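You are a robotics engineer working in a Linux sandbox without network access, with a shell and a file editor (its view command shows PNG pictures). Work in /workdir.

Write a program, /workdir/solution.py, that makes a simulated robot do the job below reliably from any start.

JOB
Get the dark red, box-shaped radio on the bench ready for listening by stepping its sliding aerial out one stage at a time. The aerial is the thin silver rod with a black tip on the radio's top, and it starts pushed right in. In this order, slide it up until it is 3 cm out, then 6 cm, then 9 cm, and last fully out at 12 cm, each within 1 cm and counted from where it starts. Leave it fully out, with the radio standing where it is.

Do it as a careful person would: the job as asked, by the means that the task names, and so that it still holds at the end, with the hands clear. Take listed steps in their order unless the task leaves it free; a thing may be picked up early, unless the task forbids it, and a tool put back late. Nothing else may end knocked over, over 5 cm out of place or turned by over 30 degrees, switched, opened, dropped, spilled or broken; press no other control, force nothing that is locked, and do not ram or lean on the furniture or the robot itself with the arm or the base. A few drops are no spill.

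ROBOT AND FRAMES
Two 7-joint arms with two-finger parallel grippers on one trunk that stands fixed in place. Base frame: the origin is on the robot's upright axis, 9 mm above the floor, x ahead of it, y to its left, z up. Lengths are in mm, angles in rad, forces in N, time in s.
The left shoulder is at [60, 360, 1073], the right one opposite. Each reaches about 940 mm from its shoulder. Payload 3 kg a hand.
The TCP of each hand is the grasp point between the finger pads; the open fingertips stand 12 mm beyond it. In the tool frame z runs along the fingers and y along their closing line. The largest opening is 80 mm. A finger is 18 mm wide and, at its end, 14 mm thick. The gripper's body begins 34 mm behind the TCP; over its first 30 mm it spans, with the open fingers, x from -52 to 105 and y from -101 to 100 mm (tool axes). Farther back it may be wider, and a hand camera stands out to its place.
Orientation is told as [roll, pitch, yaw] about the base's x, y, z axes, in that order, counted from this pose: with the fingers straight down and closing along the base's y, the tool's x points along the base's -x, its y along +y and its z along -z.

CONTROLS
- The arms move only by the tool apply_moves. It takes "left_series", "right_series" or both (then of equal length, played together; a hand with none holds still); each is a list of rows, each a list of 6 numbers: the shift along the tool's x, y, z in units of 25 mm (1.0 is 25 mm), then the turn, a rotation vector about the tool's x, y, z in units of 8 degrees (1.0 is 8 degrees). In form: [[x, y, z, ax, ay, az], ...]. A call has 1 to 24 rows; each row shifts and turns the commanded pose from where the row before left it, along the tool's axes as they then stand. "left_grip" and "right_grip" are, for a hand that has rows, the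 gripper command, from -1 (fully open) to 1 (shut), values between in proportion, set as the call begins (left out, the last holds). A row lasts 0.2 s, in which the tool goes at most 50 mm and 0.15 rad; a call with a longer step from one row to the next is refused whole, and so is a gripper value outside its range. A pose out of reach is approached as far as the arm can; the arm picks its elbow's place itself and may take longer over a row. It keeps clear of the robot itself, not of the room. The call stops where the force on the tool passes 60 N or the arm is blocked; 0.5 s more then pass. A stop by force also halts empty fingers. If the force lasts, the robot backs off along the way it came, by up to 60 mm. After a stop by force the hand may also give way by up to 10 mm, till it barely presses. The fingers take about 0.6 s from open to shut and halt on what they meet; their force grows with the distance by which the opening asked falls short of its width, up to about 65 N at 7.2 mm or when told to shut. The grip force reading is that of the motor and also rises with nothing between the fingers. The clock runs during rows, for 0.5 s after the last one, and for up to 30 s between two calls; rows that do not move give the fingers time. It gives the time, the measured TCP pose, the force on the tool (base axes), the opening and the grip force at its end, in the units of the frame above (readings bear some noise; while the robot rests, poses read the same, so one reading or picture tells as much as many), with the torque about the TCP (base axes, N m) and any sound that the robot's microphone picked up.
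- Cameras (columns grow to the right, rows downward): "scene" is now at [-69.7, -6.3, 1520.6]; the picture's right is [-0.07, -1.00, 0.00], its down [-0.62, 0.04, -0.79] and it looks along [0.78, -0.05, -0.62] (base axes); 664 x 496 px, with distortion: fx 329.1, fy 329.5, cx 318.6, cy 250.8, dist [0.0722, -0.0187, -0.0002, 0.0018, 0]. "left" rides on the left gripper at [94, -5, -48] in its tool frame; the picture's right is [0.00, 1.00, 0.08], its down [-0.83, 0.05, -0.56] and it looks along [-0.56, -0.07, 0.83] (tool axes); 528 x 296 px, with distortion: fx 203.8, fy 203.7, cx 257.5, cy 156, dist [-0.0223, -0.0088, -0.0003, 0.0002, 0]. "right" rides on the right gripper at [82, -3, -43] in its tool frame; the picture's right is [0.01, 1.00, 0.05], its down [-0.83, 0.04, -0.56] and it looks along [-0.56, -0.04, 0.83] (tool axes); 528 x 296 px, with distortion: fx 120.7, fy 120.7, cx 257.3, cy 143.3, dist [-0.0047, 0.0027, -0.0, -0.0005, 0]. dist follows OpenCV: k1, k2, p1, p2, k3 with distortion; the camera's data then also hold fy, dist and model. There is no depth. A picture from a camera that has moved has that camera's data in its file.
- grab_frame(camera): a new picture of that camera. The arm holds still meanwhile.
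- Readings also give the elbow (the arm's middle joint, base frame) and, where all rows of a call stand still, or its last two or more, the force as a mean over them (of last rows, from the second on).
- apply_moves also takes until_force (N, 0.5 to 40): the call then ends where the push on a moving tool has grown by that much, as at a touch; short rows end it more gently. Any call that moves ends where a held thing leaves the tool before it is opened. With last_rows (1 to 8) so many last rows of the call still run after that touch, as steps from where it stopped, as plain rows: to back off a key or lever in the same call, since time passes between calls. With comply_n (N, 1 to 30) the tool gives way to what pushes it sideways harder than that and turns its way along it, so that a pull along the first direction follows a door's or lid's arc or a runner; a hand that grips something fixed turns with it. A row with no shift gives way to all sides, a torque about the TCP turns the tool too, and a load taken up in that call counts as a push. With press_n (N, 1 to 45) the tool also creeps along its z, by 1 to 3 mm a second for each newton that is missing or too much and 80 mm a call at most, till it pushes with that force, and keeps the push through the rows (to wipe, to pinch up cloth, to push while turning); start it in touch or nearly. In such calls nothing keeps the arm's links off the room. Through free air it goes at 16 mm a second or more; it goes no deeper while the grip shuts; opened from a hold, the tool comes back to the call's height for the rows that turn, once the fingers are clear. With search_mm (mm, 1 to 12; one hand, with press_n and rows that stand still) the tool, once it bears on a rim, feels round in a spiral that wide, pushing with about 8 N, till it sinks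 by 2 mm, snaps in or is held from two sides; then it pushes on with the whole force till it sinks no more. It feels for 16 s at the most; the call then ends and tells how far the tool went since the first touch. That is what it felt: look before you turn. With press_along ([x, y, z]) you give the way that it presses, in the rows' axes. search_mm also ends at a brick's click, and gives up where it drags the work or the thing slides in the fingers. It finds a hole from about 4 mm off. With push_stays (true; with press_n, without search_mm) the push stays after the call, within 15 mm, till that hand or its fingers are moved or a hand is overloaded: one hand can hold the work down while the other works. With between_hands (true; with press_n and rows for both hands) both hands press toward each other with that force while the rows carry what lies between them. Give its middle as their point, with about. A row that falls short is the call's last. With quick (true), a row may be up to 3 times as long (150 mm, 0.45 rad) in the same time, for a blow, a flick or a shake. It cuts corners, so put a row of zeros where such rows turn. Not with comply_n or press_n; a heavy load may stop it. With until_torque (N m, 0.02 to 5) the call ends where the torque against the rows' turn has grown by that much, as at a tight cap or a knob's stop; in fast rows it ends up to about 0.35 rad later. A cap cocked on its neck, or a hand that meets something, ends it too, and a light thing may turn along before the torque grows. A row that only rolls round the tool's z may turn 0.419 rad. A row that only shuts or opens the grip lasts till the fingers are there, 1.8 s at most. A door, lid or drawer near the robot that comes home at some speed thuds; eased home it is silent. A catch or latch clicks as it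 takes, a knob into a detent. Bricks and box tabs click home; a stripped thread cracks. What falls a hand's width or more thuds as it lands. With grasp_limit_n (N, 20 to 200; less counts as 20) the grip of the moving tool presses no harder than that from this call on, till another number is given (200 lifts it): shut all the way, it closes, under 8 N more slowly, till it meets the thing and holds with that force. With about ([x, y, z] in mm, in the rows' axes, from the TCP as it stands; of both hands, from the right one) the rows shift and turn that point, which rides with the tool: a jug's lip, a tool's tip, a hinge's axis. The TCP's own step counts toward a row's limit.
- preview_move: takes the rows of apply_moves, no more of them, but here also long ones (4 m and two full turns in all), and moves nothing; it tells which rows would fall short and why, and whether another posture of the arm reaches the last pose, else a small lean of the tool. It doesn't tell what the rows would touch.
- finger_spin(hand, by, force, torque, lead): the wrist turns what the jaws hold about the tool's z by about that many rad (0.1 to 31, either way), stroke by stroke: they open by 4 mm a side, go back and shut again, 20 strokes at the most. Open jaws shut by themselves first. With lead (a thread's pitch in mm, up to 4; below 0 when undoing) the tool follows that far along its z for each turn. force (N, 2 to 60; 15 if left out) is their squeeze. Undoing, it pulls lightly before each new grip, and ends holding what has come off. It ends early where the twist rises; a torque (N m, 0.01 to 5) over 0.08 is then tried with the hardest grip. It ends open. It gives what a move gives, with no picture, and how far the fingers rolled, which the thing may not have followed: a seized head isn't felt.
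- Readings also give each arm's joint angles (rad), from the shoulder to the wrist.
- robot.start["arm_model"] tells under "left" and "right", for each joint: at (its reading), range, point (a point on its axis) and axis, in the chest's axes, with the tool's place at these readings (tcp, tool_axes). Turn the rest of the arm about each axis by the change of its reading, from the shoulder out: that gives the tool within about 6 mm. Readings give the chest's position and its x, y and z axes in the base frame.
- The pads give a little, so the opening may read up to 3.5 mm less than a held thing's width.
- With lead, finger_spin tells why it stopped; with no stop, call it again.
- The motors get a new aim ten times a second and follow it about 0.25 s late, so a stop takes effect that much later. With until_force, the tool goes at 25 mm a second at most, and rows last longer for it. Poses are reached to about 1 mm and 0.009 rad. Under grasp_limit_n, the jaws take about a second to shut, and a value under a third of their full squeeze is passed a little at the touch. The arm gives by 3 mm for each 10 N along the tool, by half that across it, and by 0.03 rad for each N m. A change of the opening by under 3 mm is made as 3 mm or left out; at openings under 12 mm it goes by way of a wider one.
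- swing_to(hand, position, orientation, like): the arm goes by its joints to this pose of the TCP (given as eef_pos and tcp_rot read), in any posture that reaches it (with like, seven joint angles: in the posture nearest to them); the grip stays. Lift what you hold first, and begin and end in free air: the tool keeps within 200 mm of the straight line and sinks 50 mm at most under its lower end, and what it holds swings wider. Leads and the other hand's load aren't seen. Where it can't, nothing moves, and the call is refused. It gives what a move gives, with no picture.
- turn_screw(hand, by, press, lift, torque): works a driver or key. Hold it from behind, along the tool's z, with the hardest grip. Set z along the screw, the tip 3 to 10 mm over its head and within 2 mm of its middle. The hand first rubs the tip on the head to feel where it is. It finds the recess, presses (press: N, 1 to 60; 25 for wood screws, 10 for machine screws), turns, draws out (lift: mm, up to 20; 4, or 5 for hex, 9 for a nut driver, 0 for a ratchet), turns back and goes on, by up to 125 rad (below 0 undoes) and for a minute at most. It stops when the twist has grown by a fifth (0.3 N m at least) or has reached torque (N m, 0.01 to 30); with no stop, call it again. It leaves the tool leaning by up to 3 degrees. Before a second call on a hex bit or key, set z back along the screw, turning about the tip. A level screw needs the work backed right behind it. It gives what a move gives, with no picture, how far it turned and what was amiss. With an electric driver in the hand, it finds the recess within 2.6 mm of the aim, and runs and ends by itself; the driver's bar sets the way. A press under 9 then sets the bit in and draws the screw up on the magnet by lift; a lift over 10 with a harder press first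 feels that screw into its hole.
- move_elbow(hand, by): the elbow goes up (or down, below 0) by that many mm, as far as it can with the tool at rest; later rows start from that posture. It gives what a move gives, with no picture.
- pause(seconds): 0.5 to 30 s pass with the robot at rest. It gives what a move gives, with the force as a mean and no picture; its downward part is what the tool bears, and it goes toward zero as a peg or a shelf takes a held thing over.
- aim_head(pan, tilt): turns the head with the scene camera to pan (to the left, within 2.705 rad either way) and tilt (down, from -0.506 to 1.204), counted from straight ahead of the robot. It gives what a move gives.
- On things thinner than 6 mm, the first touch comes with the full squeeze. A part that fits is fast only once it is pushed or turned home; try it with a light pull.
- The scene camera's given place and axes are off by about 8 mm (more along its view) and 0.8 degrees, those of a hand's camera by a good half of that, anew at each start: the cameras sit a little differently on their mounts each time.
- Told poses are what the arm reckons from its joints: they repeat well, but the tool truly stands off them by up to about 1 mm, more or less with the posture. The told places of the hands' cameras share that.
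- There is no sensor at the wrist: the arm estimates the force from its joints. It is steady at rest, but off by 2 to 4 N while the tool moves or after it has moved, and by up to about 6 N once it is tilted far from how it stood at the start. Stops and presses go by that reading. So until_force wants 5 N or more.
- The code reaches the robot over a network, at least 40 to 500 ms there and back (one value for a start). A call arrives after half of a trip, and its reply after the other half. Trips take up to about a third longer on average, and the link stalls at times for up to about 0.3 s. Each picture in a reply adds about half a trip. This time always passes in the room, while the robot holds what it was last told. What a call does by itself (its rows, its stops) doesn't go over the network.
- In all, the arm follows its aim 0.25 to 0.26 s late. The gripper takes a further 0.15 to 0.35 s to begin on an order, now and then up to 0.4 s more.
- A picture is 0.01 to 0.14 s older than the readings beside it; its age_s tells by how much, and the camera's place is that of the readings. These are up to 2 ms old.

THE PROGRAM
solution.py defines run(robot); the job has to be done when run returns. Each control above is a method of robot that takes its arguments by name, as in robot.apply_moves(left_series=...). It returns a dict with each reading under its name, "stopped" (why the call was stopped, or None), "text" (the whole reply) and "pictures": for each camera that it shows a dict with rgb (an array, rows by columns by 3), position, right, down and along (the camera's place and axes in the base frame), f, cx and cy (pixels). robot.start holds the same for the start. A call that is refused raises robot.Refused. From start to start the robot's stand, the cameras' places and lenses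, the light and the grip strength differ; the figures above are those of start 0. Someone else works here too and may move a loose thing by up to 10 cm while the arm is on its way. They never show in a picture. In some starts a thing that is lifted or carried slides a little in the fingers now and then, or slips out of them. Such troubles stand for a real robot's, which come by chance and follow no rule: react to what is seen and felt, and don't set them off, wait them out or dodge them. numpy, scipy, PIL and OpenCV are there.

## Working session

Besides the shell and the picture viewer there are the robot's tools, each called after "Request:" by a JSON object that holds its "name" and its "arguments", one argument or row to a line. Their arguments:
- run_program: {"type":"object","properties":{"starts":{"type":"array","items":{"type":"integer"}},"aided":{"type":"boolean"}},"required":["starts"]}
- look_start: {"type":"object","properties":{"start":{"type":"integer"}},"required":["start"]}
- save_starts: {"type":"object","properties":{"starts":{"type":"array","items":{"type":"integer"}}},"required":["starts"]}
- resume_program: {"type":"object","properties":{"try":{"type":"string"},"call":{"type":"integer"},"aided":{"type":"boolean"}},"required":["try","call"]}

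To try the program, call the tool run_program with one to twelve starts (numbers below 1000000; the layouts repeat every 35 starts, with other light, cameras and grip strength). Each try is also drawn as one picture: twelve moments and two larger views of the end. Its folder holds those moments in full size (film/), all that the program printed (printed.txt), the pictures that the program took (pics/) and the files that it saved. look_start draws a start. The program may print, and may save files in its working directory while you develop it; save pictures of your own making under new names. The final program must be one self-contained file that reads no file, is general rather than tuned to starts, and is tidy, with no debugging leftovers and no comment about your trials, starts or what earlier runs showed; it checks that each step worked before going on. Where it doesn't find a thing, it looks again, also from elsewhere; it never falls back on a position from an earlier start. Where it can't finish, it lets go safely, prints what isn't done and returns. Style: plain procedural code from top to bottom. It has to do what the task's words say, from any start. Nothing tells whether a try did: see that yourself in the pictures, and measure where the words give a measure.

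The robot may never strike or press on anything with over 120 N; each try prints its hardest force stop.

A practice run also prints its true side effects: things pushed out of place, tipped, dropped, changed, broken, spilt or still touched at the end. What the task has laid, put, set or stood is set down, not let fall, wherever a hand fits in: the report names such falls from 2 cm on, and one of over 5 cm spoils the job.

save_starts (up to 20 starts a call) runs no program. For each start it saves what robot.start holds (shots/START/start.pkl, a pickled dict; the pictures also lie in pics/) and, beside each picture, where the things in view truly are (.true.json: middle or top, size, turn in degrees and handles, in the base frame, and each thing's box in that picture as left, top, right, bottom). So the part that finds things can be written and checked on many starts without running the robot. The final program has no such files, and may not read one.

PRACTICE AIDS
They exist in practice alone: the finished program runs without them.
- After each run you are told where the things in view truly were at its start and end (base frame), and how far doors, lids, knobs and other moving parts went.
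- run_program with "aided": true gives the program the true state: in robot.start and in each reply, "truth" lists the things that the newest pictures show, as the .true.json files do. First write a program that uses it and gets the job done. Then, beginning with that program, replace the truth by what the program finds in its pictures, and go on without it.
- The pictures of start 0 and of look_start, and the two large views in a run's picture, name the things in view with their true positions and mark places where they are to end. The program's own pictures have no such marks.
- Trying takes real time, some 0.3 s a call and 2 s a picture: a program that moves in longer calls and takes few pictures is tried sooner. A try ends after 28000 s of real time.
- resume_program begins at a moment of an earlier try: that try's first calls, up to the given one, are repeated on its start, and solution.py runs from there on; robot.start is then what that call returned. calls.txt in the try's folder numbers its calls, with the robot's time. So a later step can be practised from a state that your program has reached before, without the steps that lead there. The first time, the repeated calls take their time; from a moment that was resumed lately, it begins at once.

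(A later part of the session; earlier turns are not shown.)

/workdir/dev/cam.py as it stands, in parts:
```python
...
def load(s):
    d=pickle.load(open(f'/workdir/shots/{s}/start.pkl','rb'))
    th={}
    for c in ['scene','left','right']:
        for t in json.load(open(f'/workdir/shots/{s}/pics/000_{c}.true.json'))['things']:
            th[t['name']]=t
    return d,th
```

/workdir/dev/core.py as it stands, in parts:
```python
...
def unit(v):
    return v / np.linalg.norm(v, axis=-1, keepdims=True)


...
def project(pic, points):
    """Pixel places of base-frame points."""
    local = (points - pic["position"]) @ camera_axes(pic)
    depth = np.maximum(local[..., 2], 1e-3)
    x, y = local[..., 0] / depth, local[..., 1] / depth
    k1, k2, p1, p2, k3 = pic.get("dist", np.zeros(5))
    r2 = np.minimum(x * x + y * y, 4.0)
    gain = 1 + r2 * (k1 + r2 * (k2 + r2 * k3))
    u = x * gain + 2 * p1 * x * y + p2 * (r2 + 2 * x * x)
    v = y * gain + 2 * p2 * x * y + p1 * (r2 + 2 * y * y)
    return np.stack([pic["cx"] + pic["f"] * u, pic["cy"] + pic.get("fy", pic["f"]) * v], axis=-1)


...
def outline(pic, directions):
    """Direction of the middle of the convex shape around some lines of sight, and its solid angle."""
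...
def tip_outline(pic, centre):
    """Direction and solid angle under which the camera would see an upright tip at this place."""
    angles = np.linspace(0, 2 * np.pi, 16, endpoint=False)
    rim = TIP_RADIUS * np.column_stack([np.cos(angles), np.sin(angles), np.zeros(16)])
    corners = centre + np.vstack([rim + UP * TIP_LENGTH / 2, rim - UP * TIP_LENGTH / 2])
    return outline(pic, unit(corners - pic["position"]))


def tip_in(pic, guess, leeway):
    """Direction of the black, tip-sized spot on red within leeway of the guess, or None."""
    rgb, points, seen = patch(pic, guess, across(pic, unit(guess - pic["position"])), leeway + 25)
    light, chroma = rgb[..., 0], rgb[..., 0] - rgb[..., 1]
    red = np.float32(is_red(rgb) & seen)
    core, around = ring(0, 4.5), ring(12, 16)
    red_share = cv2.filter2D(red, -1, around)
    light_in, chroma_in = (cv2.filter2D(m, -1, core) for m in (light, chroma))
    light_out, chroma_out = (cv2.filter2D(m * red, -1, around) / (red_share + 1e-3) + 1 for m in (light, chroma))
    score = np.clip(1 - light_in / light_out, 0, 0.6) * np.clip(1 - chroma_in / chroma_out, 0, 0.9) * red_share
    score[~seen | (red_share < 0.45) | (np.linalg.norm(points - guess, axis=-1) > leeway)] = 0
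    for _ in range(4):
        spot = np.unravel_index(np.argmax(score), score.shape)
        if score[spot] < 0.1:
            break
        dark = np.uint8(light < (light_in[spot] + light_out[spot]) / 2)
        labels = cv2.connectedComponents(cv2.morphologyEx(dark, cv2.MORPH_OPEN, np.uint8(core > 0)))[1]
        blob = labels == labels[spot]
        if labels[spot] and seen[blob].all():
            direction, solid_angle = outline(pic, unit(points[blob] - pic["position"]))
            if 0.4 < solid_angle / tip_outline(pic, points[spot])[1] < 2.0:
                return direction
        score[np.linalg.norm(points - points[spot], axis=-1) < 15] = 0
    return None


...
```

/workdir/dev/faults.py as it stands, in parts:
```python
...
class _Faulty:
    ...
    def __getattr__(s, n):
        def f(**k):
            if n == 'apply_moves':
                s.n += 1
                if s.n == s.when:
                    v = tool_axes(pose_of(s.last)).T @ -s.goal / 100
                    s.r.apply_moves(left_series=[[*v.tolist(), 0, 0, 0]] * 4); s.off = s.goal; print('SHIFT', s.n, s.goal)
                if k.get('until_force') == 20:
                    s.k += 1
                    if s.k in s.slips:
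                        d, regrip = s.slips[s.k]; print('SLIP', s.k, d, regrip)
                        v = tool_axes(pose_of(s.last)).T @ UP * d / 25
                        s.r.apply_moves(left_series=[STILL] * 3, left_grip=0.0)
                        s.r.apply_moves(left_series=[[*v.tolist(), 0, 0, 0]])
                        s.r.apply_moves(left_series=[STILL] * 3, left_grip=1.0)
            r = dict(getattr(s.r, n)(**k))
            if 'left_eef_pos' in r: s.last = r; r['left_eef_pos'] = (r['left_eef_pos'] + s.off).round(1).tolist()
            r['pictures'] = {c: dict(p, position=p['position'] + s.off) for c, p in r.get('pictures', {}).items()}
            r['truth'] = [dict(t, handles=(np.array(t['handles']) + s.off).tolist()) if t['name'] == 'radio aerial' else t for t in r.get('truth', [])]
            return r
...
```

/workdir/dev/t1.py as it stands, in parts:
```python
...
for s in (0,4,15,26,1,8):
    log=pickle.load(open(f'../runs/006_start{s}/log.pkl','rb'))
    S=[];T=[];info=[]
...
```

View /workdir/dev/a.png

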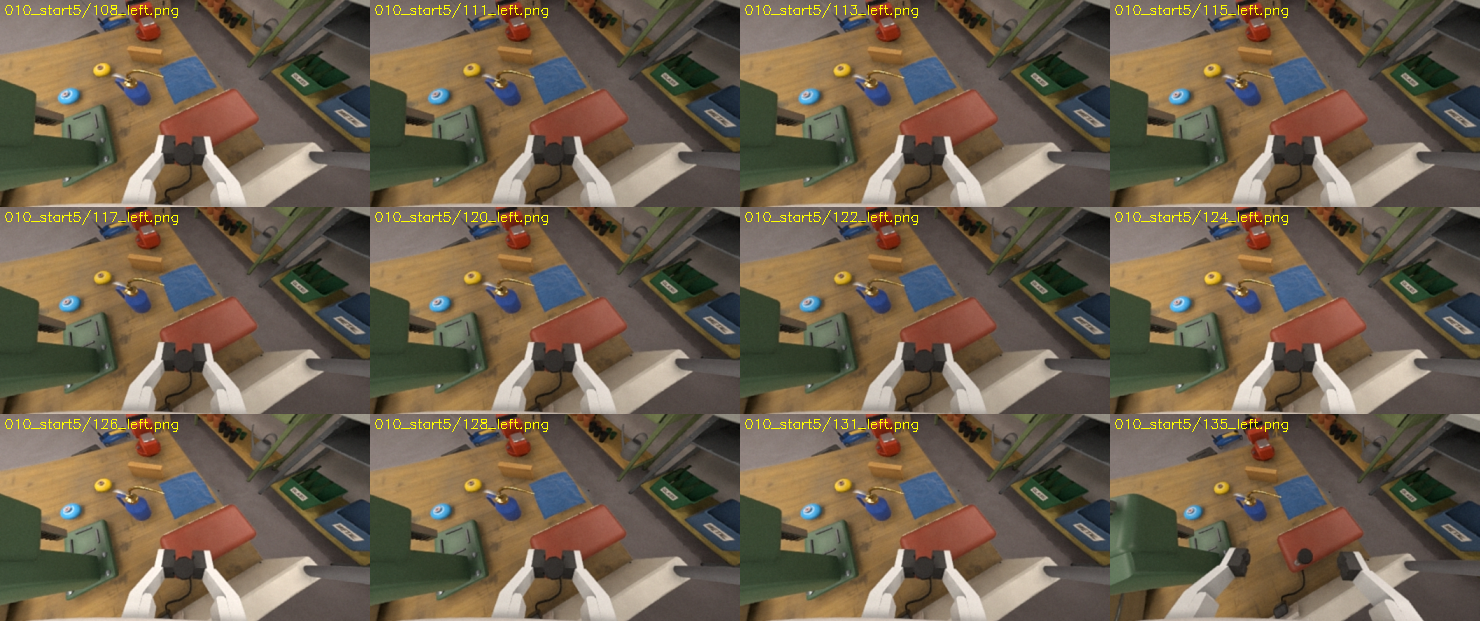

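```bash
cd /workdir/dev; cat > t2.py <<'E'
import pickle,sys,glob,re
src=open('core.py').read()
src=src.replace("        if labels[spot] and seen[blob].all():","        DBG.append([score[spot],red_share[spot],1-light_in[spot]/light_out[spot],1-chroma_in[spot]/chroma_out[spot],chroma_out[spot],outline(pic, unit(points[blob] - pic['position']))[1]/tip_outline(pic, points[spot])[1],rgb,blob])\n        if labels[spot] and seen[blob].all():")
exec(src)
np.set_printoptions(precision=2,suppress=True,linewidth=200)
rows=[];ims=[]
for d in sys.argv[1:]:
    P,_=pickle.load(open(d+'/log.pkl','rb'))
    for i,e in enumerate(P):
        if len(e)<4: continue
        DBG=[];pic,guess,lee=e[3]
        o=tip_in(pic,guess,lee)
        t=e[2].get('radio aerial')
        if t:
            t=np.array(t['handles'][0])
            if np.linalg.norm(t-guess)>lee: continue
        if o is None or len(DBG)>1: print(d,i,lee,o is None,[np.array(x[:6]) for x in DBG][:2])
        if not DBG: continue
        x=DBG[-1] if o is not None else DBG[0]
        miss=np.linalg.norm((o-tip_outline(pic,t)[0])*np.linalg.norm(t-pic['position'])) if o is not None and t is not None else 0
        rows.append(x[:6]+[miss])
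        im=np.clip(x[6],0,255).astype(np.uint8)[:,:,::-1].copy()
        cv2.drawContours(im,cv2.findContours(x[7].astype(np.uint8),0,1)[0],-1,(0,255,0),1 if lee<100 else 4)
        ims.append((x[0]-(o is None)-.2*abs(np.log(x[5])),cv2.resize(im,(200,200),interpolation=cv2.INTER_AREA)))
print(len(rows),'score share dlight dchroma chroma ratio miss');print(np.percentile(rows,[0,1,5,50,95,99,100],axis=0))
ims.sort(key=lambda a:a[0]);ims=[a[1] for a in ims[:24]]
cv2.imwrite('a.png',np.vstack([np.hstack(ims[i:i+8]) for i in range(0,24,8)]))
E
python3 t2.py ../runs/009* ../runs/010*
```

```text
../runs/010_start1 3 220 False [array([ 0.33,  0.67,  0.55,  0.99, 55.28,  2.26]), array([ 0.3 ,  0.55,  0.61,  0.95, 41.04,  1.92])]
../runs/010_start5 51 40 True [array([ 0.46,  0.87,  0.6 ,  0.98, 55.68,  6.67]), array([ 0.11,  0.45,  0.35,  0.7 , 53.8 , 12.88])]
../runs/010_start5 57 40 True [array([ 0.49,  0.91,  0.6 ,  0.99, 53.34,  6.9 ]), array([ 0.11,  0.45,  0.35,  0.68, 53.94, 13.42])]
../runs/010_start5 63 40 True [array([ 0.47,  0.87,  0.6 ,  0.98, 52.67,  6.78]), array([ 0.11,  0.45,  0.36,  0.7 , 52.12, 12.91])]
../runs/010_start5 69 40 True [array([ 0.47,  0.88,  0.59,  0.97, 50.88,  6.74]), array([ 0.11,  0.45,  0.36,  0.69, 50.62, 13.14])]
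../runs/010_start5 75 40 True [array([ 0.47,  0.88,  0.6 ,  0.99, 54.37,  6.66]), array([ 0.12,  0.45,  0.37,  0.72, 54.79, 12.63])]
../runs/010_start5 81 40 True [array([ 0.48,  0.9 ,  0.59,  0.99, 54.32,  6.88]), array([ 0.11,  0.45,  0.36,  0.69, 54.75, 13.37])]
303 score share dlight dchroma chroma ratio miss
[[ 0.28  0.53  0.49  0.84 34.33  0.69  0.  ]
 [ 0.36  0.67  0.51  0.89 38.11  0.84  0.  ]
 [ 0.4   0.77  0.53  0.93 40.62  0.88  0.27]
 [ 0.49  0.96  0.59  1.   51.83  1.1   1.  ]
 [ 0.54  1.    0.62  1.05 62.58  1.49  5.6 ]
 [ 0.54  1.    0.64  1.06 66.43  6.74  7.32]
 [ 0.54  1.    0.69  1.08 72.04  6.9   7.89]]
```

View /workdir/dev/a.png

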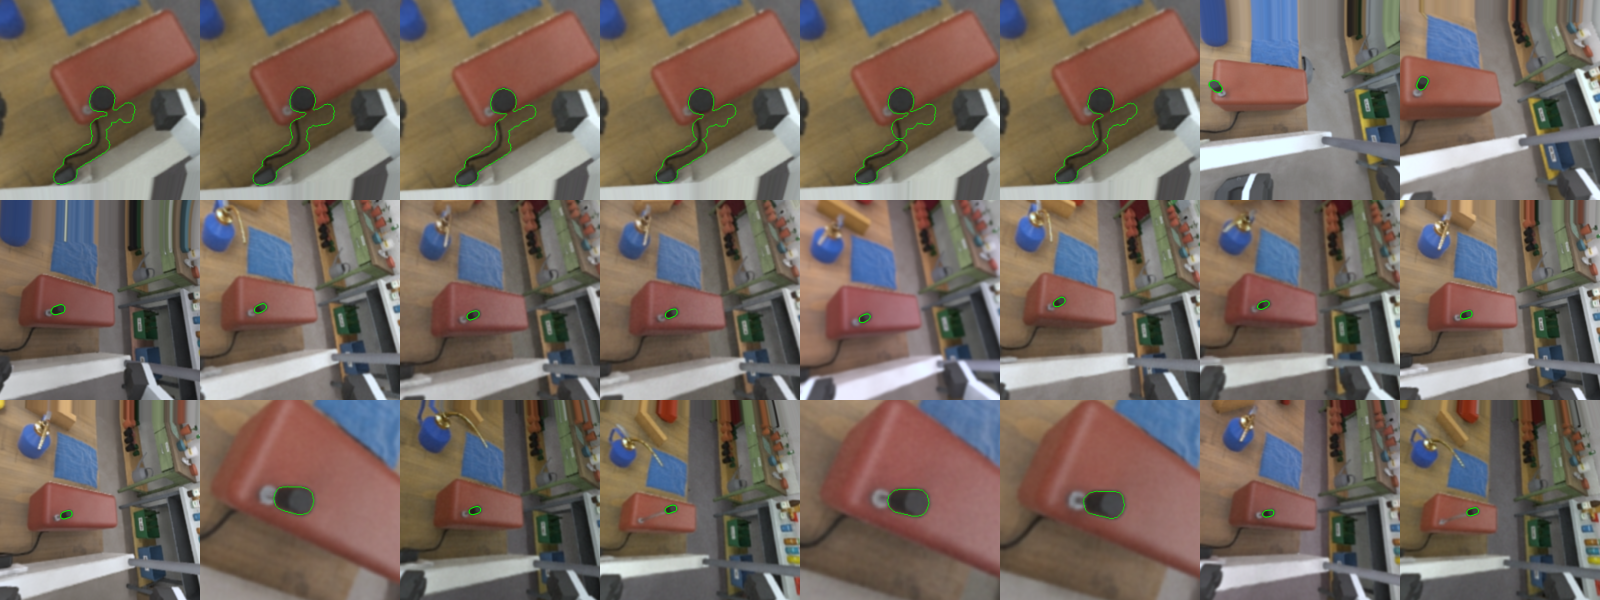

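```bash
cd /workdir; cat dev/core.py
```

```text
"""Step the radio's aerial out to 3, 6 and 9 cm and then to its end stop.

The left hand takes the black tip at a slant, with its camera uppermost. After each stage
it lets go and measures the tip's height. The radio stands loose, so the end stop is
approached in small steps while the pull is felt and the radio is watched.

Lengths are in mm. A pose is [x, y, z, lean x, lean y, spin]: the downward tool is spun
about the vertical and then leant by a level rotation vector.
"""
import itertools

import cv2
import numpy as np
from scipy.optimize import least_squares
from scipy.spatial.transform import Rotation

STAGES = (30.0, 60.0, 90.0, 120.0)
TOLERANCE = 10.0
AIM_WITHIN = 3.0
TRIES = 5

TIP_RADIUS, TIP_LENGTH = 7.5, 22.0
TIP_OVER_RADIO = 40.0  # middle of the pushed-in tip over the radio's top
RADIO_SIZE = 180.0  # square root of the area of the radio's outline
MOUNT_PLAY = np.array([4.0, 4.0, 8.0, 0.007, 0.007, 0.007])  # of the hand camera, mm and rad
PATCH_MM = 0.5

GRIP_N = 30.0
STOP_RISE_N = 5.0  # growth of the pull that marks the end stop
STIR = 1.5  # shift of the radio's top that shows it is being lifted
FEEL_STEP = 1.3
WRIST_REACH = 680.0  # shoulder to wrist, with the elbow still well bent
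WRIST_IN_TOOL = np.array([-88.0, 0.0, -207.0])  # with the camera uppermost

# Camera places over the radio: toward the robot, to the left, tilt and roll in degrees.
OVERVIEWS = ((200, 130, 55, 45), (110, 60, 45, 45), (130, 170, 45, 60), (20, 30, 45, 0))
# Camera places from the tip: away from the radio's middle, toward the robot, up, added tilt, roll.
ABOVE_VIEW, SIDE_VIEW = (15, 0, 130, 0, 0), (88, 0, 138, 5, 45)
CALIBRATION_VIEWS = ((110, 0, 150, 5, 90), (10, 60, 160, 18, 15), (15, 5, 140, -12, 0),
                     (45, 0, 150, -15, 90), (70, 0, 140, 0, 60))

UP = np.array([0.0, 0.0, 1.0])
FINGERS_DOWN = np.diag([-1.0, 1.0, -1.0])
STILL = [0.0] * 6


# Camera geometry

def unit(v):
    return v / np.linalg.norm(v, axis=-1, keepdims=True)


def camera_axes(pic):
    return np.column_stack([pic["right"], pic["down"], pic["along"]])


def project(pic, points):
    """Pixel places of base-frame points."""
    local = (points - pic["position"]) @ camera_axes(pic)
    depth = np.maximum(local[..., 2], 1e-3)
    x, y = local[..., 0] / depth, local[..., 1] / depth
    k1, k2, p1, p2, k3 = pic.get("dist", np.zeros(5))
    r2 = np.minimum(x * x + y * y, 4.0)
    gain = 1 + r2 * (k1 + r2 * (k2 + r2 * k3))
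    u = x * gain + 2 * p1 * x * y + p2 * (r2 + 2 * x * x)
    v = y * gain + 2 * p2 * x * y + p1 * (r2 + 2 * y * y)
    return np.stack([pic["cx"] + pic["f"] * u, pic["cy"] + pic.get("fy", pic["f"]) * v], axis=-1)


def sight_lines(pic, pixels):
    """Base-frame directions in which the camera sees these pixels."""
    lens = np.array([[pic["f"], 0, pic["cx"]], [0, pic.get("fy", pic["f"]), pic["cy"]], [0, 0, 1]])
    dist = np.asarray(pic.get("dist", np.zeros(5)), float)
    flat = cv2.undistortPoints(np.asarray(pixels, float).reshape(-1, 1, 2), lens, dist)[:, 0]
    return unit(np.column_stack([flat, np.ones(len(flat))]) @ camera_axes(pic).T)


def across(pic, direction):
    """Two unit vectors square to a line of sight, as the rows of a matrix."""
    right = unit(np.cross(pic["down"], direction))
    return np.array([right, np.cross(direction, right)])


def crossing(sightings):
    """The point nearest to some (picture, direction) sightings, and its largest distance from them."""
    lines = [(np.eye(3) - np.outer(d, d), pic["position"]) for pic, d in sightings]
    point = np.linalg.lstsq(sum(m for m, _ in lines), sum(m @ o for m, o in lines), rcond=None)[0]
    return point, max(np.linalg.norm(m @ (point - o)) for m, o in lines)


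def outline(pic, directions):
    """Direction of the middle of the convex shape around some lines of sight, and its solid angle."""
    mean = unit(directions.mean(axis=0))
    sides = across(pic, mean)
    flat = 1000 * (directions @ sides.T) / (directions @ mean)[:, None]
    moments = cv2.moments(cv2.convexHull(flat.astype(np.float32)))
    area = max(moments["m00"], 1e-9)
    middle = np.array([moments["m10"], moments["m01"]]) / area
    return unit(mean + middle @ sides / 1000), area / 1e6


def corrected(pic, error):
    """The picture with its camera's pose set right by a shift and a turn in the camera's own axes."""
    axes = camera_axes(pic)
    right, down, along = (axes @ Rotation.from_rotvec(error[3:]).as_matrix()).T
    return dict(pic, position=pic["position"] + axes @ error[:3], right=right, down=down, along=along)


# Seeing the radio and its aerial

def balanced(pic):
    """The picture without its colour cast, judged from its grey and white parts."""
    rgb = cv2.GaussianBlur(pic["rgb"].astype(np.float32), (0, 0), 0.7) + 4
    sample = rgb[::3, ::3].reshape(-1, 3)
    gain = np.ones(3, np.float32)
    for spread in (0.35, 0.2, 0.12):
        even = np.ptp(sample * gain, axis=1) < spread * (sample * gain).max(axis=1)
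        grey = sample[even & (sample.min(axis=1) > 60) & (sample.max(axis=1) < 250)]
        if len(grey) > 50:
            gain = 1 / np.median(grey / grey.mean(axis=1, keepdims=True), axis=0)
    return rgb * gain


def redness(rgb):
    """High for red, near zero for grey and for wood, whatever the brightness."""
    r, g, b = np.moveaxis(np.log(np.maximum(rgb, 4)), -1, 0)
    return r - g - 0.6 * np.abs(g - b)


def is_red(rgb):
    return (redness(rgb) > 0.16) & (rgb[..., 0] - rgb[..., 1] > 20)


def patch(pic, centre, sides, half, pitch=PATCH_MM):
    """The picture laid onto a square in space: its colours, its points, and which of them are in view."""
    steps = np.arange(-half, half + pitch, pitch)
    points = centre + np.stack(np.meshgrid(steps, steps), axis=-1) @ sides
    pixels = project(pic, points).astype(np.float32)
    seen = ((pixels >= 1) & (pixels <= np.array(pic["rgb"].shape[1::-1]) - 2)).all(axis=-1)
    rgb = cv2.remap(balanced(pic), pixels, None, cv2.INTER_LINEAR, borderMode=cv2.BORDER_REPLICATE)
    return rgb, points, seen


def ring(inner, outer):
    """A kernel that averages a patch between two radii."""
    steps = np.arange(-outer, outer + PATCH_MM, PATCH_MM)
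    radius = np.hypot(*np.meshgrid(steps, steps))
    kernel = ((radius >= inner) & (radius <= outer)).astype(np.float32)
    return kernel / kernel.sum()


def red_shapes(pic):
    """(direction, angular size) of each compact red shape in a picture."""
    red = redness(balanced(pic))
    shapes = []
    for level in (0.15, 0.24, 0.34):
        mask = cv2.morphologyEx(np.uint8(red > level), cv2.MORPH_OPEN, np.ones((3, 3), np.uint8))
        for contour in cv2.findContours(mask, cv2.RETR_EXTERNAL, cv2.CHAIN_APPROX_NONE)[0]:
            area = cv2.contourArea(contour)
            if area > 200 and area > 0.8 * cv2.contourArea(cv2.convexHull(contour)):
                direction, solid_angle = outline(pic, sight_lines(pic, contour))
                shapes.append((direction, np.sqrt(solid_angle)))
    return shapes


def radio_likeness(pic, shapes, point):
    """How well, from 0 to 1, one of a picture's red shapes fits a radio at this point."""
    distance = np.linalg.norm(point - pic["position"])
    best = 0.0
    for direction, size in shapes:
        miss = np.linalg.norm(pic["position"] + distance * direction - point)
        misfit = np.log(size * distance / RADIO_SIZE)
        best = max(best, np.exp(-(miss / 60) ** 2 - (misfit / 0.4) ** 2))
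    return best


def radio_in(pictures, shoulder):
    """Middle of the radio-sized red thing near the arm that at least two pictures show, or None."""
    views = [(pic, red_shapes(pic)) for pic in pictures]
    best, best_score = None, 1.2
    for (pic_a, shapes_a), (pic_b, shapes_b) in itertools.combinations(views, 2):
        for (a, _), (b, _) in itertools.product(shapes_a, shapes_b):
            point, miss = crossing([(pic_a, a), (pic_b, b)])
            offset = point - shoulder
            if miss < 30 and offset[0] > 250 and abs(offset[2]) < 400 and np.linalg.norm(offset) < 1100:
                score = sum(radio_likeness(pic, shapes, point) for pic, shapes in views)
                if score > best_score:
                    best, best_score = point, score
    return best


def radio_top(pic, foot):
    """On the level plane through the aerial's foot: the radio's part, the points, and those in view."""
    rgb, points, seen = patch(pic, foot, np.eye(3)[:2], 260, 1.0)
    mask = cv2.morphologyEx(np.uint8(is_red(rgb) & seen), cv2.MORPH_OPEN, np.ones((9, 9), np.uint8))
    labels = cv2.connectedComponents(mask)[1]
    largest = 1 + np.argmax(np.bincount(labels.ravel(), minlength=2)[1:])
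    return labels == largest, points, seen


def radio_shift(before, after, foot):
    """How far the radio's top has moved between two hand pictures, leaving out what the fingers hide."""
    masks, common = [], True
    for pic in (before, after):
        mask, points, seen = radio_top(pic, foot)
        common = common & seen & (project(pic, points)[..., 1] < pic["finger_row"])
        masks.append(mask)
    first, second = (points[mask & common] for mask in masks)
    if len(first) == 0 or len(second) == 0:
        return np.inf
    return np.linalg.norm(first.mean(axis=0) - second.mean(axis=0))


def tip_outline(pic, centre):
    """Direction and solid angle under which the camera would see an upright tip at this place."""
    angles = np.linspace(0, 2 * np.pi, 16, endpoint=False)
    rim = TIP_RADIUS * np.column_stack([np.cos(angles), np.sin(angles), np.zeros(16)])
    corners = centre + np.vstack([rim + UP * TIP_LENGTH / 2, rim - UP * TIP_LENGTH / 2])
    return outline(pic, unit(corners - pic["position"]))


def tip_in(pic, guess, leeway):
    """Direction of the black, tip-sized spot on red within leeway of the guess, or None."""
    rgb, points, seen = patch(pic, guess, across(pic, unit(guess - pic["position"])), leeway + 25)
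    light, chroma = rgb[..., 0], rgb[..., 0] - rgb[..., 1]
    red = np.float32(is_red(rgb) & seen)
    core, around = ring(0, 4.5), ring(12, 16)
    red_share = cv2.filter2D(red, -1, around)
    light_in, chroma_in = (cv2.filter2D(m, -1, core) for m in (light, chroma))
    light_out, chroma_out = (cv2.filter2D(m * red, -1, around) / (red_share + 1e-3) + 1 for m in (light, chroma))
    score = np.clip(1 - light_in / light_out, 0, 0.6) * np.clip(1 - chroma_in / chroma_out, 0, 0.9) * red_share
    score[~seen | (red_share < 0.45) | (np.linalg.norm(points - guess, axis=-1) > leeway)] = 0
    for _ in range(4):
        spot = np.unravel_index(np.argmax(score), score.shape)
        if score[spot] < 0.1:
            break
        dark = np.uint8(light < (light_in[spot] + light_out[spot]) / 2)
        labels = cv2.connectedComponents(cv2.morphologyEx(dark, cv2.MORPH_OPEN, np.uint8(core > 0)))[1]
        blob = labels == labels[spot]
        if labels[spot] and seen[blob].all():
            direction, solid_angle = outline(pic, unit(points[blob] - pic["position"]))
            if 0.4 < solid_angle / tip_outline(pic, points[spot])[1] < 2.0:
                return direction
        score[np.linalg.norm(points - points[spot], axis=-1) < 15] = 0
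    return None


def misses(sightings, tip, error):
    """How each sighting passes the tip, in mm, if the camera has this mounting error."""
    gaps = []
    for pic, direction in sightings:
        actual = corrected(pic, error)
        seen = camera_axes(actual) @ np.linalg.solve(camera_axes(pic), direction)
        gaps.append((seen - tip_outline(actual, tip)[0]) * np.linalg.norm(tip - actual["position"]))
    return np.array(gaps)


def fit_residuals(x, sightings, play):
    return np.concatenate([misses(sightings, x[:3], x[3:] * play).ravel() / 0.4, x[3:]])


def fit_slopes(x, sightings, play):
    here = fit_residuals(x, sightings, play)
    return np.column_stack([(fit_residuals(x + 0.1 * e, sightings, play) - here) / 0.1 for e in np.eye(9)])


def fit_tip(sightings, play):
    """The tip's place, the camera's mounting error (expected to be about play) and the worst miss."""
    first = np.concatenate([crossing(sightings)[0], np.zeros(6)])
    x = least_squares(fit_residuals, first, fit_slopes, args=(sightings, play), max_nfev=8).x
    tip, error = x[:3], x[3:] * play
    return tip, error, np.linalg.norm(misses(sightings, tip, error), axis=1).max()


# Moving

def tool_axes(pose):
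    lean, spin = Rotation.from_rotvec([pose[3], pose[4], 0]), Rotation.from_rotvec([0, 0, pose[5]])
    return (lean * spin).as_matrix() @ FINGERS_DOWN


def pose_of(readings, hand="left"):
    """A hand's pose. The spin is counted clockwise past half a turn, the way the left wrist can go."""
    turn = Rotation.from_euler("xyz", readings[hand + "_tcp_rot"])
    back = turn.apply(UP)
    lean = np.cross(UP, back) / np.sinc(np.arccos(min(back[2], 1.0)) / np.pi)
    spin = (Rotation.from_rotvec(-lean) * turn).as_rotvec()[2]
    return np.array([*readings[hand + "_eef_pos"], lean[0], lean[1], spin - 2 * np.pi * (spin > 1.0)])


def slanted(position, ahead, tilt, roll=0.0):
    """The pose with the fingers tilted toward ahead and the camera rolled left from uppermost (degrees)."""
    lean = np.radians(tilt) * np.cross(ahead, UP)
    return np.array([*position, lean[0], lean[1], np.arctan2(ahead[1], ahead[0]) - np.pi + np.radians(roll)])


def level(v):
    return unit(v * [1, 1, 0])


def drive(robot, state, rows, hand="left", **options):
    """Play rows and keep the readings. Tells whether they all ran."""
    for i in range(0, len(rows), 24):
        state["readings"] = robot.apply_moves(**{hand + "_series": rows[i:i + 24]}, **options)
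        if state["readings"]["stopped"]:
            return False
    return True


def rows_to(state, goal, step, hand="left"):
    """Rows that take a hand straight to a pose, at most step mm at a time."""
    start = pose_of(state["readings"], hand)
    way = goal - start
    count = int(max(np.linalg.norm(way[:3]) / step, np.linalg.norm(way[3:]) / 0.12)) + 1
    poses = np.linspace(start, goal, count + 1)
    rows = []
    for a, b in zip(poses, poses[1:]):
        shift = tool_axes(a).T @ (b[:3] - a[:3])
        turn = Rotation.from_matrix(tool_axes(a).T @ tool_axes(b)).as_rotvec(degrees=True)
        rows.append(np.concatenate([shift / 25, turn / 8]).tolist())
    return rows


def travel(robot, state, goal, hand="left"):
    """Go through free air."""
    if not drive(robot, state, rows_to(state, goal, 30, hand), hand):
        raise RuntimeError(f"the {hand} arm was stopped on its way: {state['readings']['stopped']}")


def hand_picture(robot, state):
    """A left hand picture with its camera's pose set right and the row at which the fingers begin."""
    pic = corrected(robot.grab_frame(camera="left")["pictures"]["left"], state["camera_error"])
    pose = pose_of(state["readings"])
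    return dict(pic, finger_row=project(pic, pose[:3] + tool_axes(pose) @ [16, 0, 18])[1])


def look_from(robot, state, place, tilt, roll):
    """Bring the left hand's camera to a place and take a picture."""
    goal = slanted(place, state["ahead"], tilt, roll)
    goal[:3] -= tool_axes(goal) @ state["camera_mount"]
    travel(robot, state, goal)
    return hand_picture(robot, state)


# Finding the aerial

def spot_aerial(robot, state, radio):
    """Look over the radio until two pictures agree on the tip, and plan the grip. Tells whether they did."""
    ahead = state["ahead"] = level(radio - state["shoulder"])
    guess = radio + UP * (RADIO_SIZE / 3 + TIP_OVER_RADIO + state["out"])
    sightings = []
    for back, left, tilt, roll in OVERVIEWS:
        pic = look_from(robot, state, guess - back * ahead + left * np.cross(UP, ahead) + 250 * UP, tilt, roll)
        direction = tip_in(pic, guess, 220)
        if direction is None:
            continue
        for earlier in sightings:
            tip, miss = crossing([earlier, (pic, direction)])
            mask, points, _ = radio_top(pic, tip - UP * (TIP_OVER_RADIO + state["out"]))
            if miss < 6 and abs(tip[2] - guess[2]) < 70 and mask.any():
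                state.update(tip=tip, away=level(tip - points[mask].mean(axis=0)))
                state["ahead"] = level(tip - state["shoulder"])
                state["tilt"] = least_tilt(state, tip + UP * (STAGES[-1] + TOLERANCE - state["out"]))
                return True
        sightings.append((pic, direction))
    return False


def least_tilt(state, point):
    """The steepest slant, in degrees from upright, at which the arm reaches a point with ease."""
    for tilt in range(30, 63):
        wrist = point + tool_axes(slanted(point, state["ahead"], tilt)) @ WRIST_IN_TOOL
        if np.linalg.norm(wrist - state["shoulder"]) < WRIST_REACH:
            break
    return tilt


def sight_tip(robot, state, views):
    """Sight the tip from close by, against the radio's top. Gives None if a view does not show it."""
    sightings = []
    for away, back, up, tilt, roll in views:
        place = state["tip"] + away * state["away"] - back * state["ahead"] + up * UP
        pic = look_from(robot, state, place, min(state["tilt"] + tilt, 70), roll)
        direction = tip_in(pic, state["tip"], 40)
        if direction is None:
            return None
        sightings.append((pic, direction))
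    return sightings


def calibrate(robot, state):
    """Learn how the camera sits on the hand by sighting the tip with the wrist turned several ways."""
    state["camera_error"] = np.zeros(6)
    sightings = sight_tip(robot, state, CALIBRATION_VIEWS)
    if sightings is None:
        return False
    tip, error, miss = fit_tip(sightings, MOUNT_PLAY)
    if miss > 2.0 or np.any(np.abs(error) > 3.5 * MOUNT_PLAY):
        return False
    state.update(tip=tip, camera_error=error)
    return True


def measure(robot, state):
    """Measure the tip from above, from the side and from above again. Tells whether the views agreed."""
    sightings = sight_tip(robot, state, (ABOVE_VIEW, SIDE_VIEW, ABOVE_VIEW))
    if sightings is None:
        return False
    tip, _, miss = fit_tip(sightings, np.zeros(6))
    if miss > 2.0:
        return False
    if not state["drawn"]:
        state["pushed_in_height"] = tip[2]
    state.update(tip=tip, out=tip[2] - state["pushed_in_height"], last_view=sightings[-1][0])
    state["foot"] = tip - UP * (TIP_OVER_RADIO + state["out"])
    return True


def find_aerial(robot, state):
    """Find the radio, then its aerial, and measure the tip; on failure look again from elsewhere."""
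    for head, aside in ((None, 0), ((0.0, 0.55), 0), ((-0.5, 0.55), 80), ((0.5, 0.55), 160), ((0.0, 0.8), 40)):
        lookout = pose_of(robot.start) + [0, aside, 0, 0, 0, 0]
        if np.linalg.norm(lookout[:3] - state["readings"]["left_eef_pos"]) > 10:
            travel(robot, state, lookout)
        if head:
            robot.aim_head(pan=head[0], tilt=head[1])
        pictures = [robot.grab_frame(camera=name)["pictures"][name] for name in ("scene", "left", "right")]
        radio = radio_in(pictures, state["shoulder"])
        if radio is None or not spot_aerial(robot, state, radio):
            continue
        if (state["drawn"] or calibrate(robot, state)) and measure(robot, state):
            return
    raise RuntimeError("the radio's aerial was not found")


# Working the aerial

def holding(state):
    return TIP_RADIUS < state["readings"]["left_gripper_width"] < 3 * TIP_RADIUS


def let_go(robot, state):
    for _ in range(3):
        drive(robot, state, [STILL] * 3, left_grip=-1.0)
        if state["readings"]["left_gripper_width"] > 60:
            return
    raise RuntimeError("the fingers did not open")


def withdraw(robot, state):
    """Open the left hand and, if it is near the aerial, back it away along its fingers."""
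    let_go(robot, state)
    pose = pose_of(state["readings"])
    if "tip" in state and np.linalg.norm(pose[:3] - state["tip"]) < 150:
        pose[:3] -= 100 * tool_axes(pose)[:, 2]
        travel(robot, state, pose)


def take_tip(robot, state):
    """Shut the fingers on the tip, unless the radio has moved meanwhile. Tells whether the tip is held."""
    goal = slanted(state["tip"], state["ahead"], state["tilt"])
    if not drive(robot, state, rows_to(state, goal, 5), until_force=15):
        return False
    if np.linalg.norm(goal[:3] - state["readings"]["left_eef_pos"]) > 4:
        return False
    if radio_shift(state["last_view"], hand_picture(robot, state), state["foot"]) > 12:
        return False
    return drive(robot, state, [STILL] * 2, left_grip=1.0, grasp_limit_n=GRIP_N) and holding(state)


def slide(robot, state, by):
    """Move the held tip straight up by so much. Tells whether it ran freely and is still held."""
    start = pose_of(state["readings"])
    count = int(abs(by) / 4) + 1
    row = [*(tool_axes(start).T @ UP * by / count / 25).tolist(), 0.0, 0.0, 0.0]
    ran = drive(robot, state, [row] * count + [STILL] * 3, until_force=20)
    risen = state["readings"]["left_eef_pos"][2] - start[2]
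    state.update(tip=state["tip"] + UP * risen, out=state["out"] + risen, drawn=True)
    return ran and holding(state)


def slide_to_stop(robot, state):
    """Draw the aerial up till the pull grows or the radio stirs, then ease off. Tells whether it got there."""
    near = STAGES[-1] - TOLERANCE - 5 * FEEL_STEP
    if state["out"] < near and not slide(robot, state, near - state["out"]):
        return False
    pictures = [hand_picture(robot, state)]
    pulls = state["pulls"]
    for _ in range(max(int((STAGES[-1] + TOLERANCE - state["out"]) / FEEL_STEP), 0) + 5):
        if not slide(robot, state, FEEL_STEP):
            return False
        pulls.append(-state["readings"].get("left_mean force", state["readings"]["left_contact_force"])[2])
        pictures = pictures[-5:] + [hand_picture(robot, state)]
        felt = len(pulls) > 4 and pulls[-1] - np.median(pulls[-9:-2]) > STOP_RISE_N
        if felt or radio_shift(pictures[0], pictures[-1], state["foot"]) > STIR:
            return slide(robot, state, -FEEL_STEP)
    return False


def set_stage(robot, state, goal):
    """Slide the aerial to one stage, let go, and see that it stands there; if not, do it again."""
    last = goal == STAGES[-1]
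    for _ in range(TRIES):
        stop_at = None
        taken = take_tip(robot, state)
        if taken and not last:
            slide(robot, state, goal - state["out"])
        elif taken and slide_to_stop(robot, state):
            stop_at = state["out"]
        let_go(robot, state)
        if not (taken and measure(robot, state)):
            withdraw(robot, state)
            find_aerial(robot, state)
        if last:
            done = stop_at is not None and state["out"] > max(stop_at, goal - TOLERANCE) - AIM_WITHIN
        else:
            done = abs(state["out"] - goal) < AIM_WITHIN
        if done:
            print(f"The aerial stands {state['out']:.1f} mm out" + (", at its end stop." if last else "."))
            return
    raise RuntimeError(f"the aerial stands {state['out']:.0f} mm out after {TRIES} tries")


def run(robot):
    start = robot.start
    left = pose_of(start)
    shoulder = np.array(start["arm_model"]["left"]["point"][0]) @ start["chest axes"] + start["chest position"]
    state = {
        "readings": start,
        "shoulder": shoulder,
        "camera_mount": tool_axes(left).T @ (start["pictures"]["left"]["position"] - left[:3]),
        "camera_error": np.zeros(6),
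        "drawn": False,
        "out": 0.0,
        "pulls": [],
    }
    to_do = list(STAGES)
    try:
        parked = pose_of(start, "right")
        parked[:2] = min(parked[0], shoulder[0] + 300), -shoulder[1]
        travel(robot, state, parked, "right")
        find_aerial(robot, state)
        while to_do:
            set_stage(robot, state, to_do[0])
            to_do.pop(0)
    except (RuntimeError, robot.Refused) as trouble:
        print(f"Not done: the aerial's stages at {', '.join(f'{s / 10:g}' for s in to_do)} cm; {trouble}.")
    try:
        withdraw(robot, state)
    except (RuntimeError, robot.Refused) as trouble:
        print(f"Not done: getting the left hand clear; {trouble}.")
```

```bash
cd /workdir; cat dev/logger.py; echo ------; cat dev/faults.py; echo ------; cat dev/t2.py; echo -----; cat dev/summ.py; ls runs
```

```text
import pickle as _pk
_LOG = open('log.txt', 'w')
_TRUTH = {}
_PICS = []
np.set_printoptions(precision=2, suppress=True, linewidth=200)
def _p(*a): print(*a, file=_LOG, flush=True)
class _Spy:
    def __init__(s, r): s.r = r; s.start = r.start; s.Refused = r.Refused
    def __getattr__(s, n):
        def f(**k):
            r = getattr(s.r, n)(**k)
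            for t in r.get('truth', []): _TRUTH[t['name']] = t
            a = _TRUTH.get('radio aerial', {})
            if n == 'grab_frame':
                _PICS.append((k['camera'], r['pictures'][k['camera']], dict(_TRUTH)))
            else:
                _p('  mv', r['time'], r['stopped'], r['left_eef_pos'], 'F', r.get('left_mean force', r['left_contact_force']), 'w', r['left_gripper_width'], 'q', r['left_joint angles'], a.get('now'), a.get('handles'), [l for l in r['text'].split('\n') if 'short' in l or 'sound' in l or 'heard' in l])
            return r
        return f
_SHIFTS = []
def _wrap(name):
    g = globals()[name]
    def f(*a, **k):
        o = g(*a, **k)
        t = _TRUTH.get('radio aerial', {})
        if name in ('spot_aerial', 'calibrate', 'measure'):
            st = a[1]
            _p(name, o, 'err', st['tip'] - t['handles'][0] if t and 'tip' in st else None, 'out', round(st['out'], 1), 'true', t.get('now'), 'tilt', st.get('tilt'), 'away', st.get('away'))
        elif name == 'radio_shift':
            _p(name, round(o, 2)); _SHIFTS.append((a, dict(_TRUTH)))
        elif name == 'tip_in':
            if o is None: _p('tip_in NONE', len(_PICS) - 1)
            _PICS[-1] += (a,)
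        elif name == 'slide_to_stop':
            _p(name, o, 'pulls', np.round(a[1]['pulls'], 1).tolist(), 'out', round(a[1]['out'], 1))
        else: _p(name, o)
        return o
    globals()[name] = f
for _n in ('spot_aerial', 'calibrate', 'measure', 'radio_shift', 'tip_in', 'radio_in', 'fit_tip', 'take_tip', 'slide_to_stop'): _wrap(_n)
_run = run
def run(robot):
    try: _run(_Spy(robot))
    finally: _pk.dump((_PICS, _SHIFTS), open('log.pkl', 'wb'))
------


_run2 = run
class _Faulty:
    """World shift (stands for a moved radio) and forced finger openings, by start."""
    def __init__(s, r, when, off, slips):
        s.r = r; s.start = r.start; s.Refused = r.Refused; s.n = 0; s.when = when; s.goal = np.array(off, float); s.off = np.zeros(3); s.last = r.start; s.slips = slips; s.k = 0
    def __getattr__(s, n):
        def f(**k):
            if n == 'apply_moves':
                s.n += 1
                if s.n == s.when:
                    v = tool_axes(pose_of(s.last)).T @ -s.goal / 100
                    s.r.apply_moves(left_series=[[*v.tolist(), 0, 0, 0]] * 4); s.off = s.goal; print('SHIFT', s.n, s.goal)
                if k.get('until_force') == 20:
                    s.k += 1
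                    if s.k in s.slips:
                        d, regrip = s.slips[s.k]; print('SLIP', s.k, d, regrip)
                        v = tool_axes(pose_of(s.last)).T @ UP * d / 25
                        s.r.apply_moves(left_series=[STILL] * 3, left_grip=0.0)
                        s.r.apply_moves(left_series=[[*v.tolist(), 0, 0, 0]])
                        s.r.apply_moves(left_series=[STILL] * 3, left_grip=1.0)
            r = dict(getattr(s.r, n)(**k))
            if 'left_eef_pos' in r: s.last = r; r['left_eef_pos'] = (r['left_eef_pos'] + s.off).round(1).tolist()
            r['pictures'] = {c: dict(p, position=p['position'] + s.off) for c, p in r.get('pictures', {}).items()}
            r['truth'] = [dict(t, handles=(np.array(t['handles']) + s.off).tolist()) if t['name'] == 'radio aerial' else t for t in r.get('truth', [])]
            return r
        return f
def run(robot):
    global STOP_RISE_N
    x = [t for t in robot.start['truth'] if t['name'] == 'radio aerial'][0]['centre']
    key = (int(x[0]), int(x[1]))
    when, off, slips, blind = {
        (696, -5): (0, [0, 0, 0], {}, True),
        (761, -82): (0, [0, 0, 0], {}, True),
        (750, -39): (3, [60, 80, 0], {1: (7, 1), 7: (6, 1)}, False),
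        (753, -99): (7, [20, -12, 0], {2: (28, 0)}, False),
        (708, -34): (13, [70, 60, 0], {8: (28, 0)}, False),
        (723, -103): (26, [90, -40, 0], {}, False),
        (760, -37): (13, [-15, 22, 0], {}, False),
    }[key]
    if blind: STOP_RISE_N = 99
    _run2(_Faulty(robot, when, off, slips))
------
import pickle,sys,glob,re
src=open('core.py').read()
src=src.replace("        if labels[spot] and seen[blob].all():","        DBG.append([score[spot],red_share[spot],1-light_in[spot]/light_out[spot],1-chroma_in[spot]/chroma_out[spot],chroma_out[spot],outline(pic, unit(points[blob] - pic['position']))[1]/tip_outline(pic, points[spot])[1],rgb,blob])\n        if labels[spot] and seen[blob].all():")
exec(src)
np.set_printoptions(precision=2,suppress=True,linewidth=200)
rows=[];ims=[]
for d in sys.argv[1:]:
    P,_=pickle.load(open(d+'/log.pkl','rb'))
    for i,e in enumerate(P):
        if len(e)<4: continue
        DBG=[];pic,guess,lee=e[3]
        o=tip_in(pic,guess,lee)
        t=e[2].get('radio aerial')
        if t:
            t=np.array(t['handles'][0])
            if np.linalg.norm(t-guess)>lee: continue
        if o is None or len(DBG)>1: print(d,i,lee,o is None,[np.array(x[:6]) for x in DBG][:2])
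        if not DBG: continue
        x=DBG[-1] if o is not None else DBG[0]
        miss=np.linalg.norm((o-tip_outline(pic,t)[0])*np.linalg.norm(t-pic['position'])) if o is not None and t is not None else 0
        rows.append(x[:6]+[miss])
        im=np.clip(x[6],0,255).astype(np.uint8)[:,:,::-1].copy()
        cv2.drawContours(im,cv2.findContours(x[7].astype(np.uint8),0,1)[0],-1,(0,255,0),1 if lee<100 else 4)
        ims.append((x[0]-(o is None)-.2*abs(np.log(x[5])),cv2.resize(im,(200,200),interpolation=cv2.INTER_AREA)))
print(len(rows),'score share dlight dchroma chroma ratio miss');print(np.percentile(rows,[0,1,5,50,95,99,100],axis=0))
ims.sort(key=lambda a:a[0]);ims=[a[1] for a in ims[:24]]
cv2.imwrite('a.png',np.vstack([np.hstack(ims[i:i+8]) for i in range(0,24,8)]))
-----
import sys,re,numpy as np
np.set_printoptions(precision=2,suppress=True,linewidth=200)
for d in sys.argv[1:]:
    L=open(d+'/log.txt').read().split('\n')
    print('==',d)
    q=np.array([eval(re.search(r' q (\[.*?\])',l)[1]) for l in L if l.startswith('  mv')])
    print('  q5',q[:,4].min(),q[:,4].max(),'q6min',q[:,5].min(),'q7min',q[:,6].min(),'miss',[round(float(re.search(r'float64\((.*?)\)',l)[1]),2) for l in L if l.startswith('fit_tip')])
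    print('  ',' | '.join(re.sub(r'\s+',' ',re.sub(r' tilt.*','',l)).replace('measure True err','m').replace(' True err','').replace('out 0.0 true -0.0','') for l in L if l.startswith(('spot','calib','measure'))))
    print('   shifts',[float(l.split()[1]) for l in L if l.startswith('radio_shift')])
    for l in L:
        if l.startswith(('slide_to','tip_in','take_tip False','radio_in None')): print('  ',l)
        if l.startswith('  mv') and (l.split()[2]!='None' or not l.endswith('[]')): print('   !',re.sub(r' q \[.*?\]','',l)[:330])
002_start1
004_start0
005_start0
005_start15
005_start26
005_start4
006_start0
006_start1
006_start15
006_start26
006_start4
006_start8
009_start0
009_start27
009_start4
009_start71
010_start0
010_start1
010_start15
010_start2
010_start3
010_start5
010_start6
```

```bash
cd /workdir/dev; python t2.py ../runs/009* ../runs/010*
```

```text
../runs/010_start1 3 220 False [array([ 0.33,  0.67,  0.55,  0.99, 55.28,  2.26]), array([ 0.3 ,  0.55,  0.61,  0.95, 41.04,  1.92])]
../runs/010_start5 51 40 True [array([ 0.46,  0.87,  0.6 ,  0.98, 55.68,  6.67]), array([ 0.11,  0.45,  0.35,  0.7 , 53.8 , 12.88])]
../runs/010_start5 57 40 True [array([ 0.49,  0.91,  0.6 ,  0.99, 53.34,  6.9 ]), array([ 0.11,  0.45,  0.35,  0.68, 53.94, 13.42])]
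../runs/010_start5 63 40 True [array([ 0.47,  0.87,  0.6 ,  0.98, 52.67,  6.78]), array([ 0.11,  0.45,  0.36,  0.7 , 52.12, 12.91])]
../runs/010_start5 69 40 True [array([ 0.47,  0.88,  0.59,  0.97, 50.88,  6.74]), array([ 0.11,  0.45,  0.36,  0.69, 50.62, 13.14])]
../runs/010_start5 75 40 True [array([ 0.47,  0.88,  0.6 ,  0.99, 54.37,  6.66]), array([ 0.12,  0.45,  0.37,  0.72, 54.79, 12.63])]
../runs/010_start5 81 40 True [array([ 0.48,  0.9 ,  0.59,  0.99, 54.32,  6.88]), array([ 0.11,  0.45,  0.36,  0.69, 54.75, 13.37])]
303 score share dlight dchroma chroma ratio miss
[[ 0.28  0.53  0.49  0.84 34.33  0.69  0.  ]
 [ 0.36  0.67  0.51  0.89 38.11  0.84  0.  ]
 [ 0.4   0.77  0.53  0.93 40.62  0.88  0.27]
 [ 0.49  0.96  0.59  1.   51.83  1.1   1.  ]
 [ 0.54  1.    0.62  1.05 62.58  1.49  5.6 ]
 [ 0.54  1.    0.64  1.06 66.43  6.74  7.32]
 [ 0.54  1.    0.69  1.08 72.04  6.9   7.89]]
```

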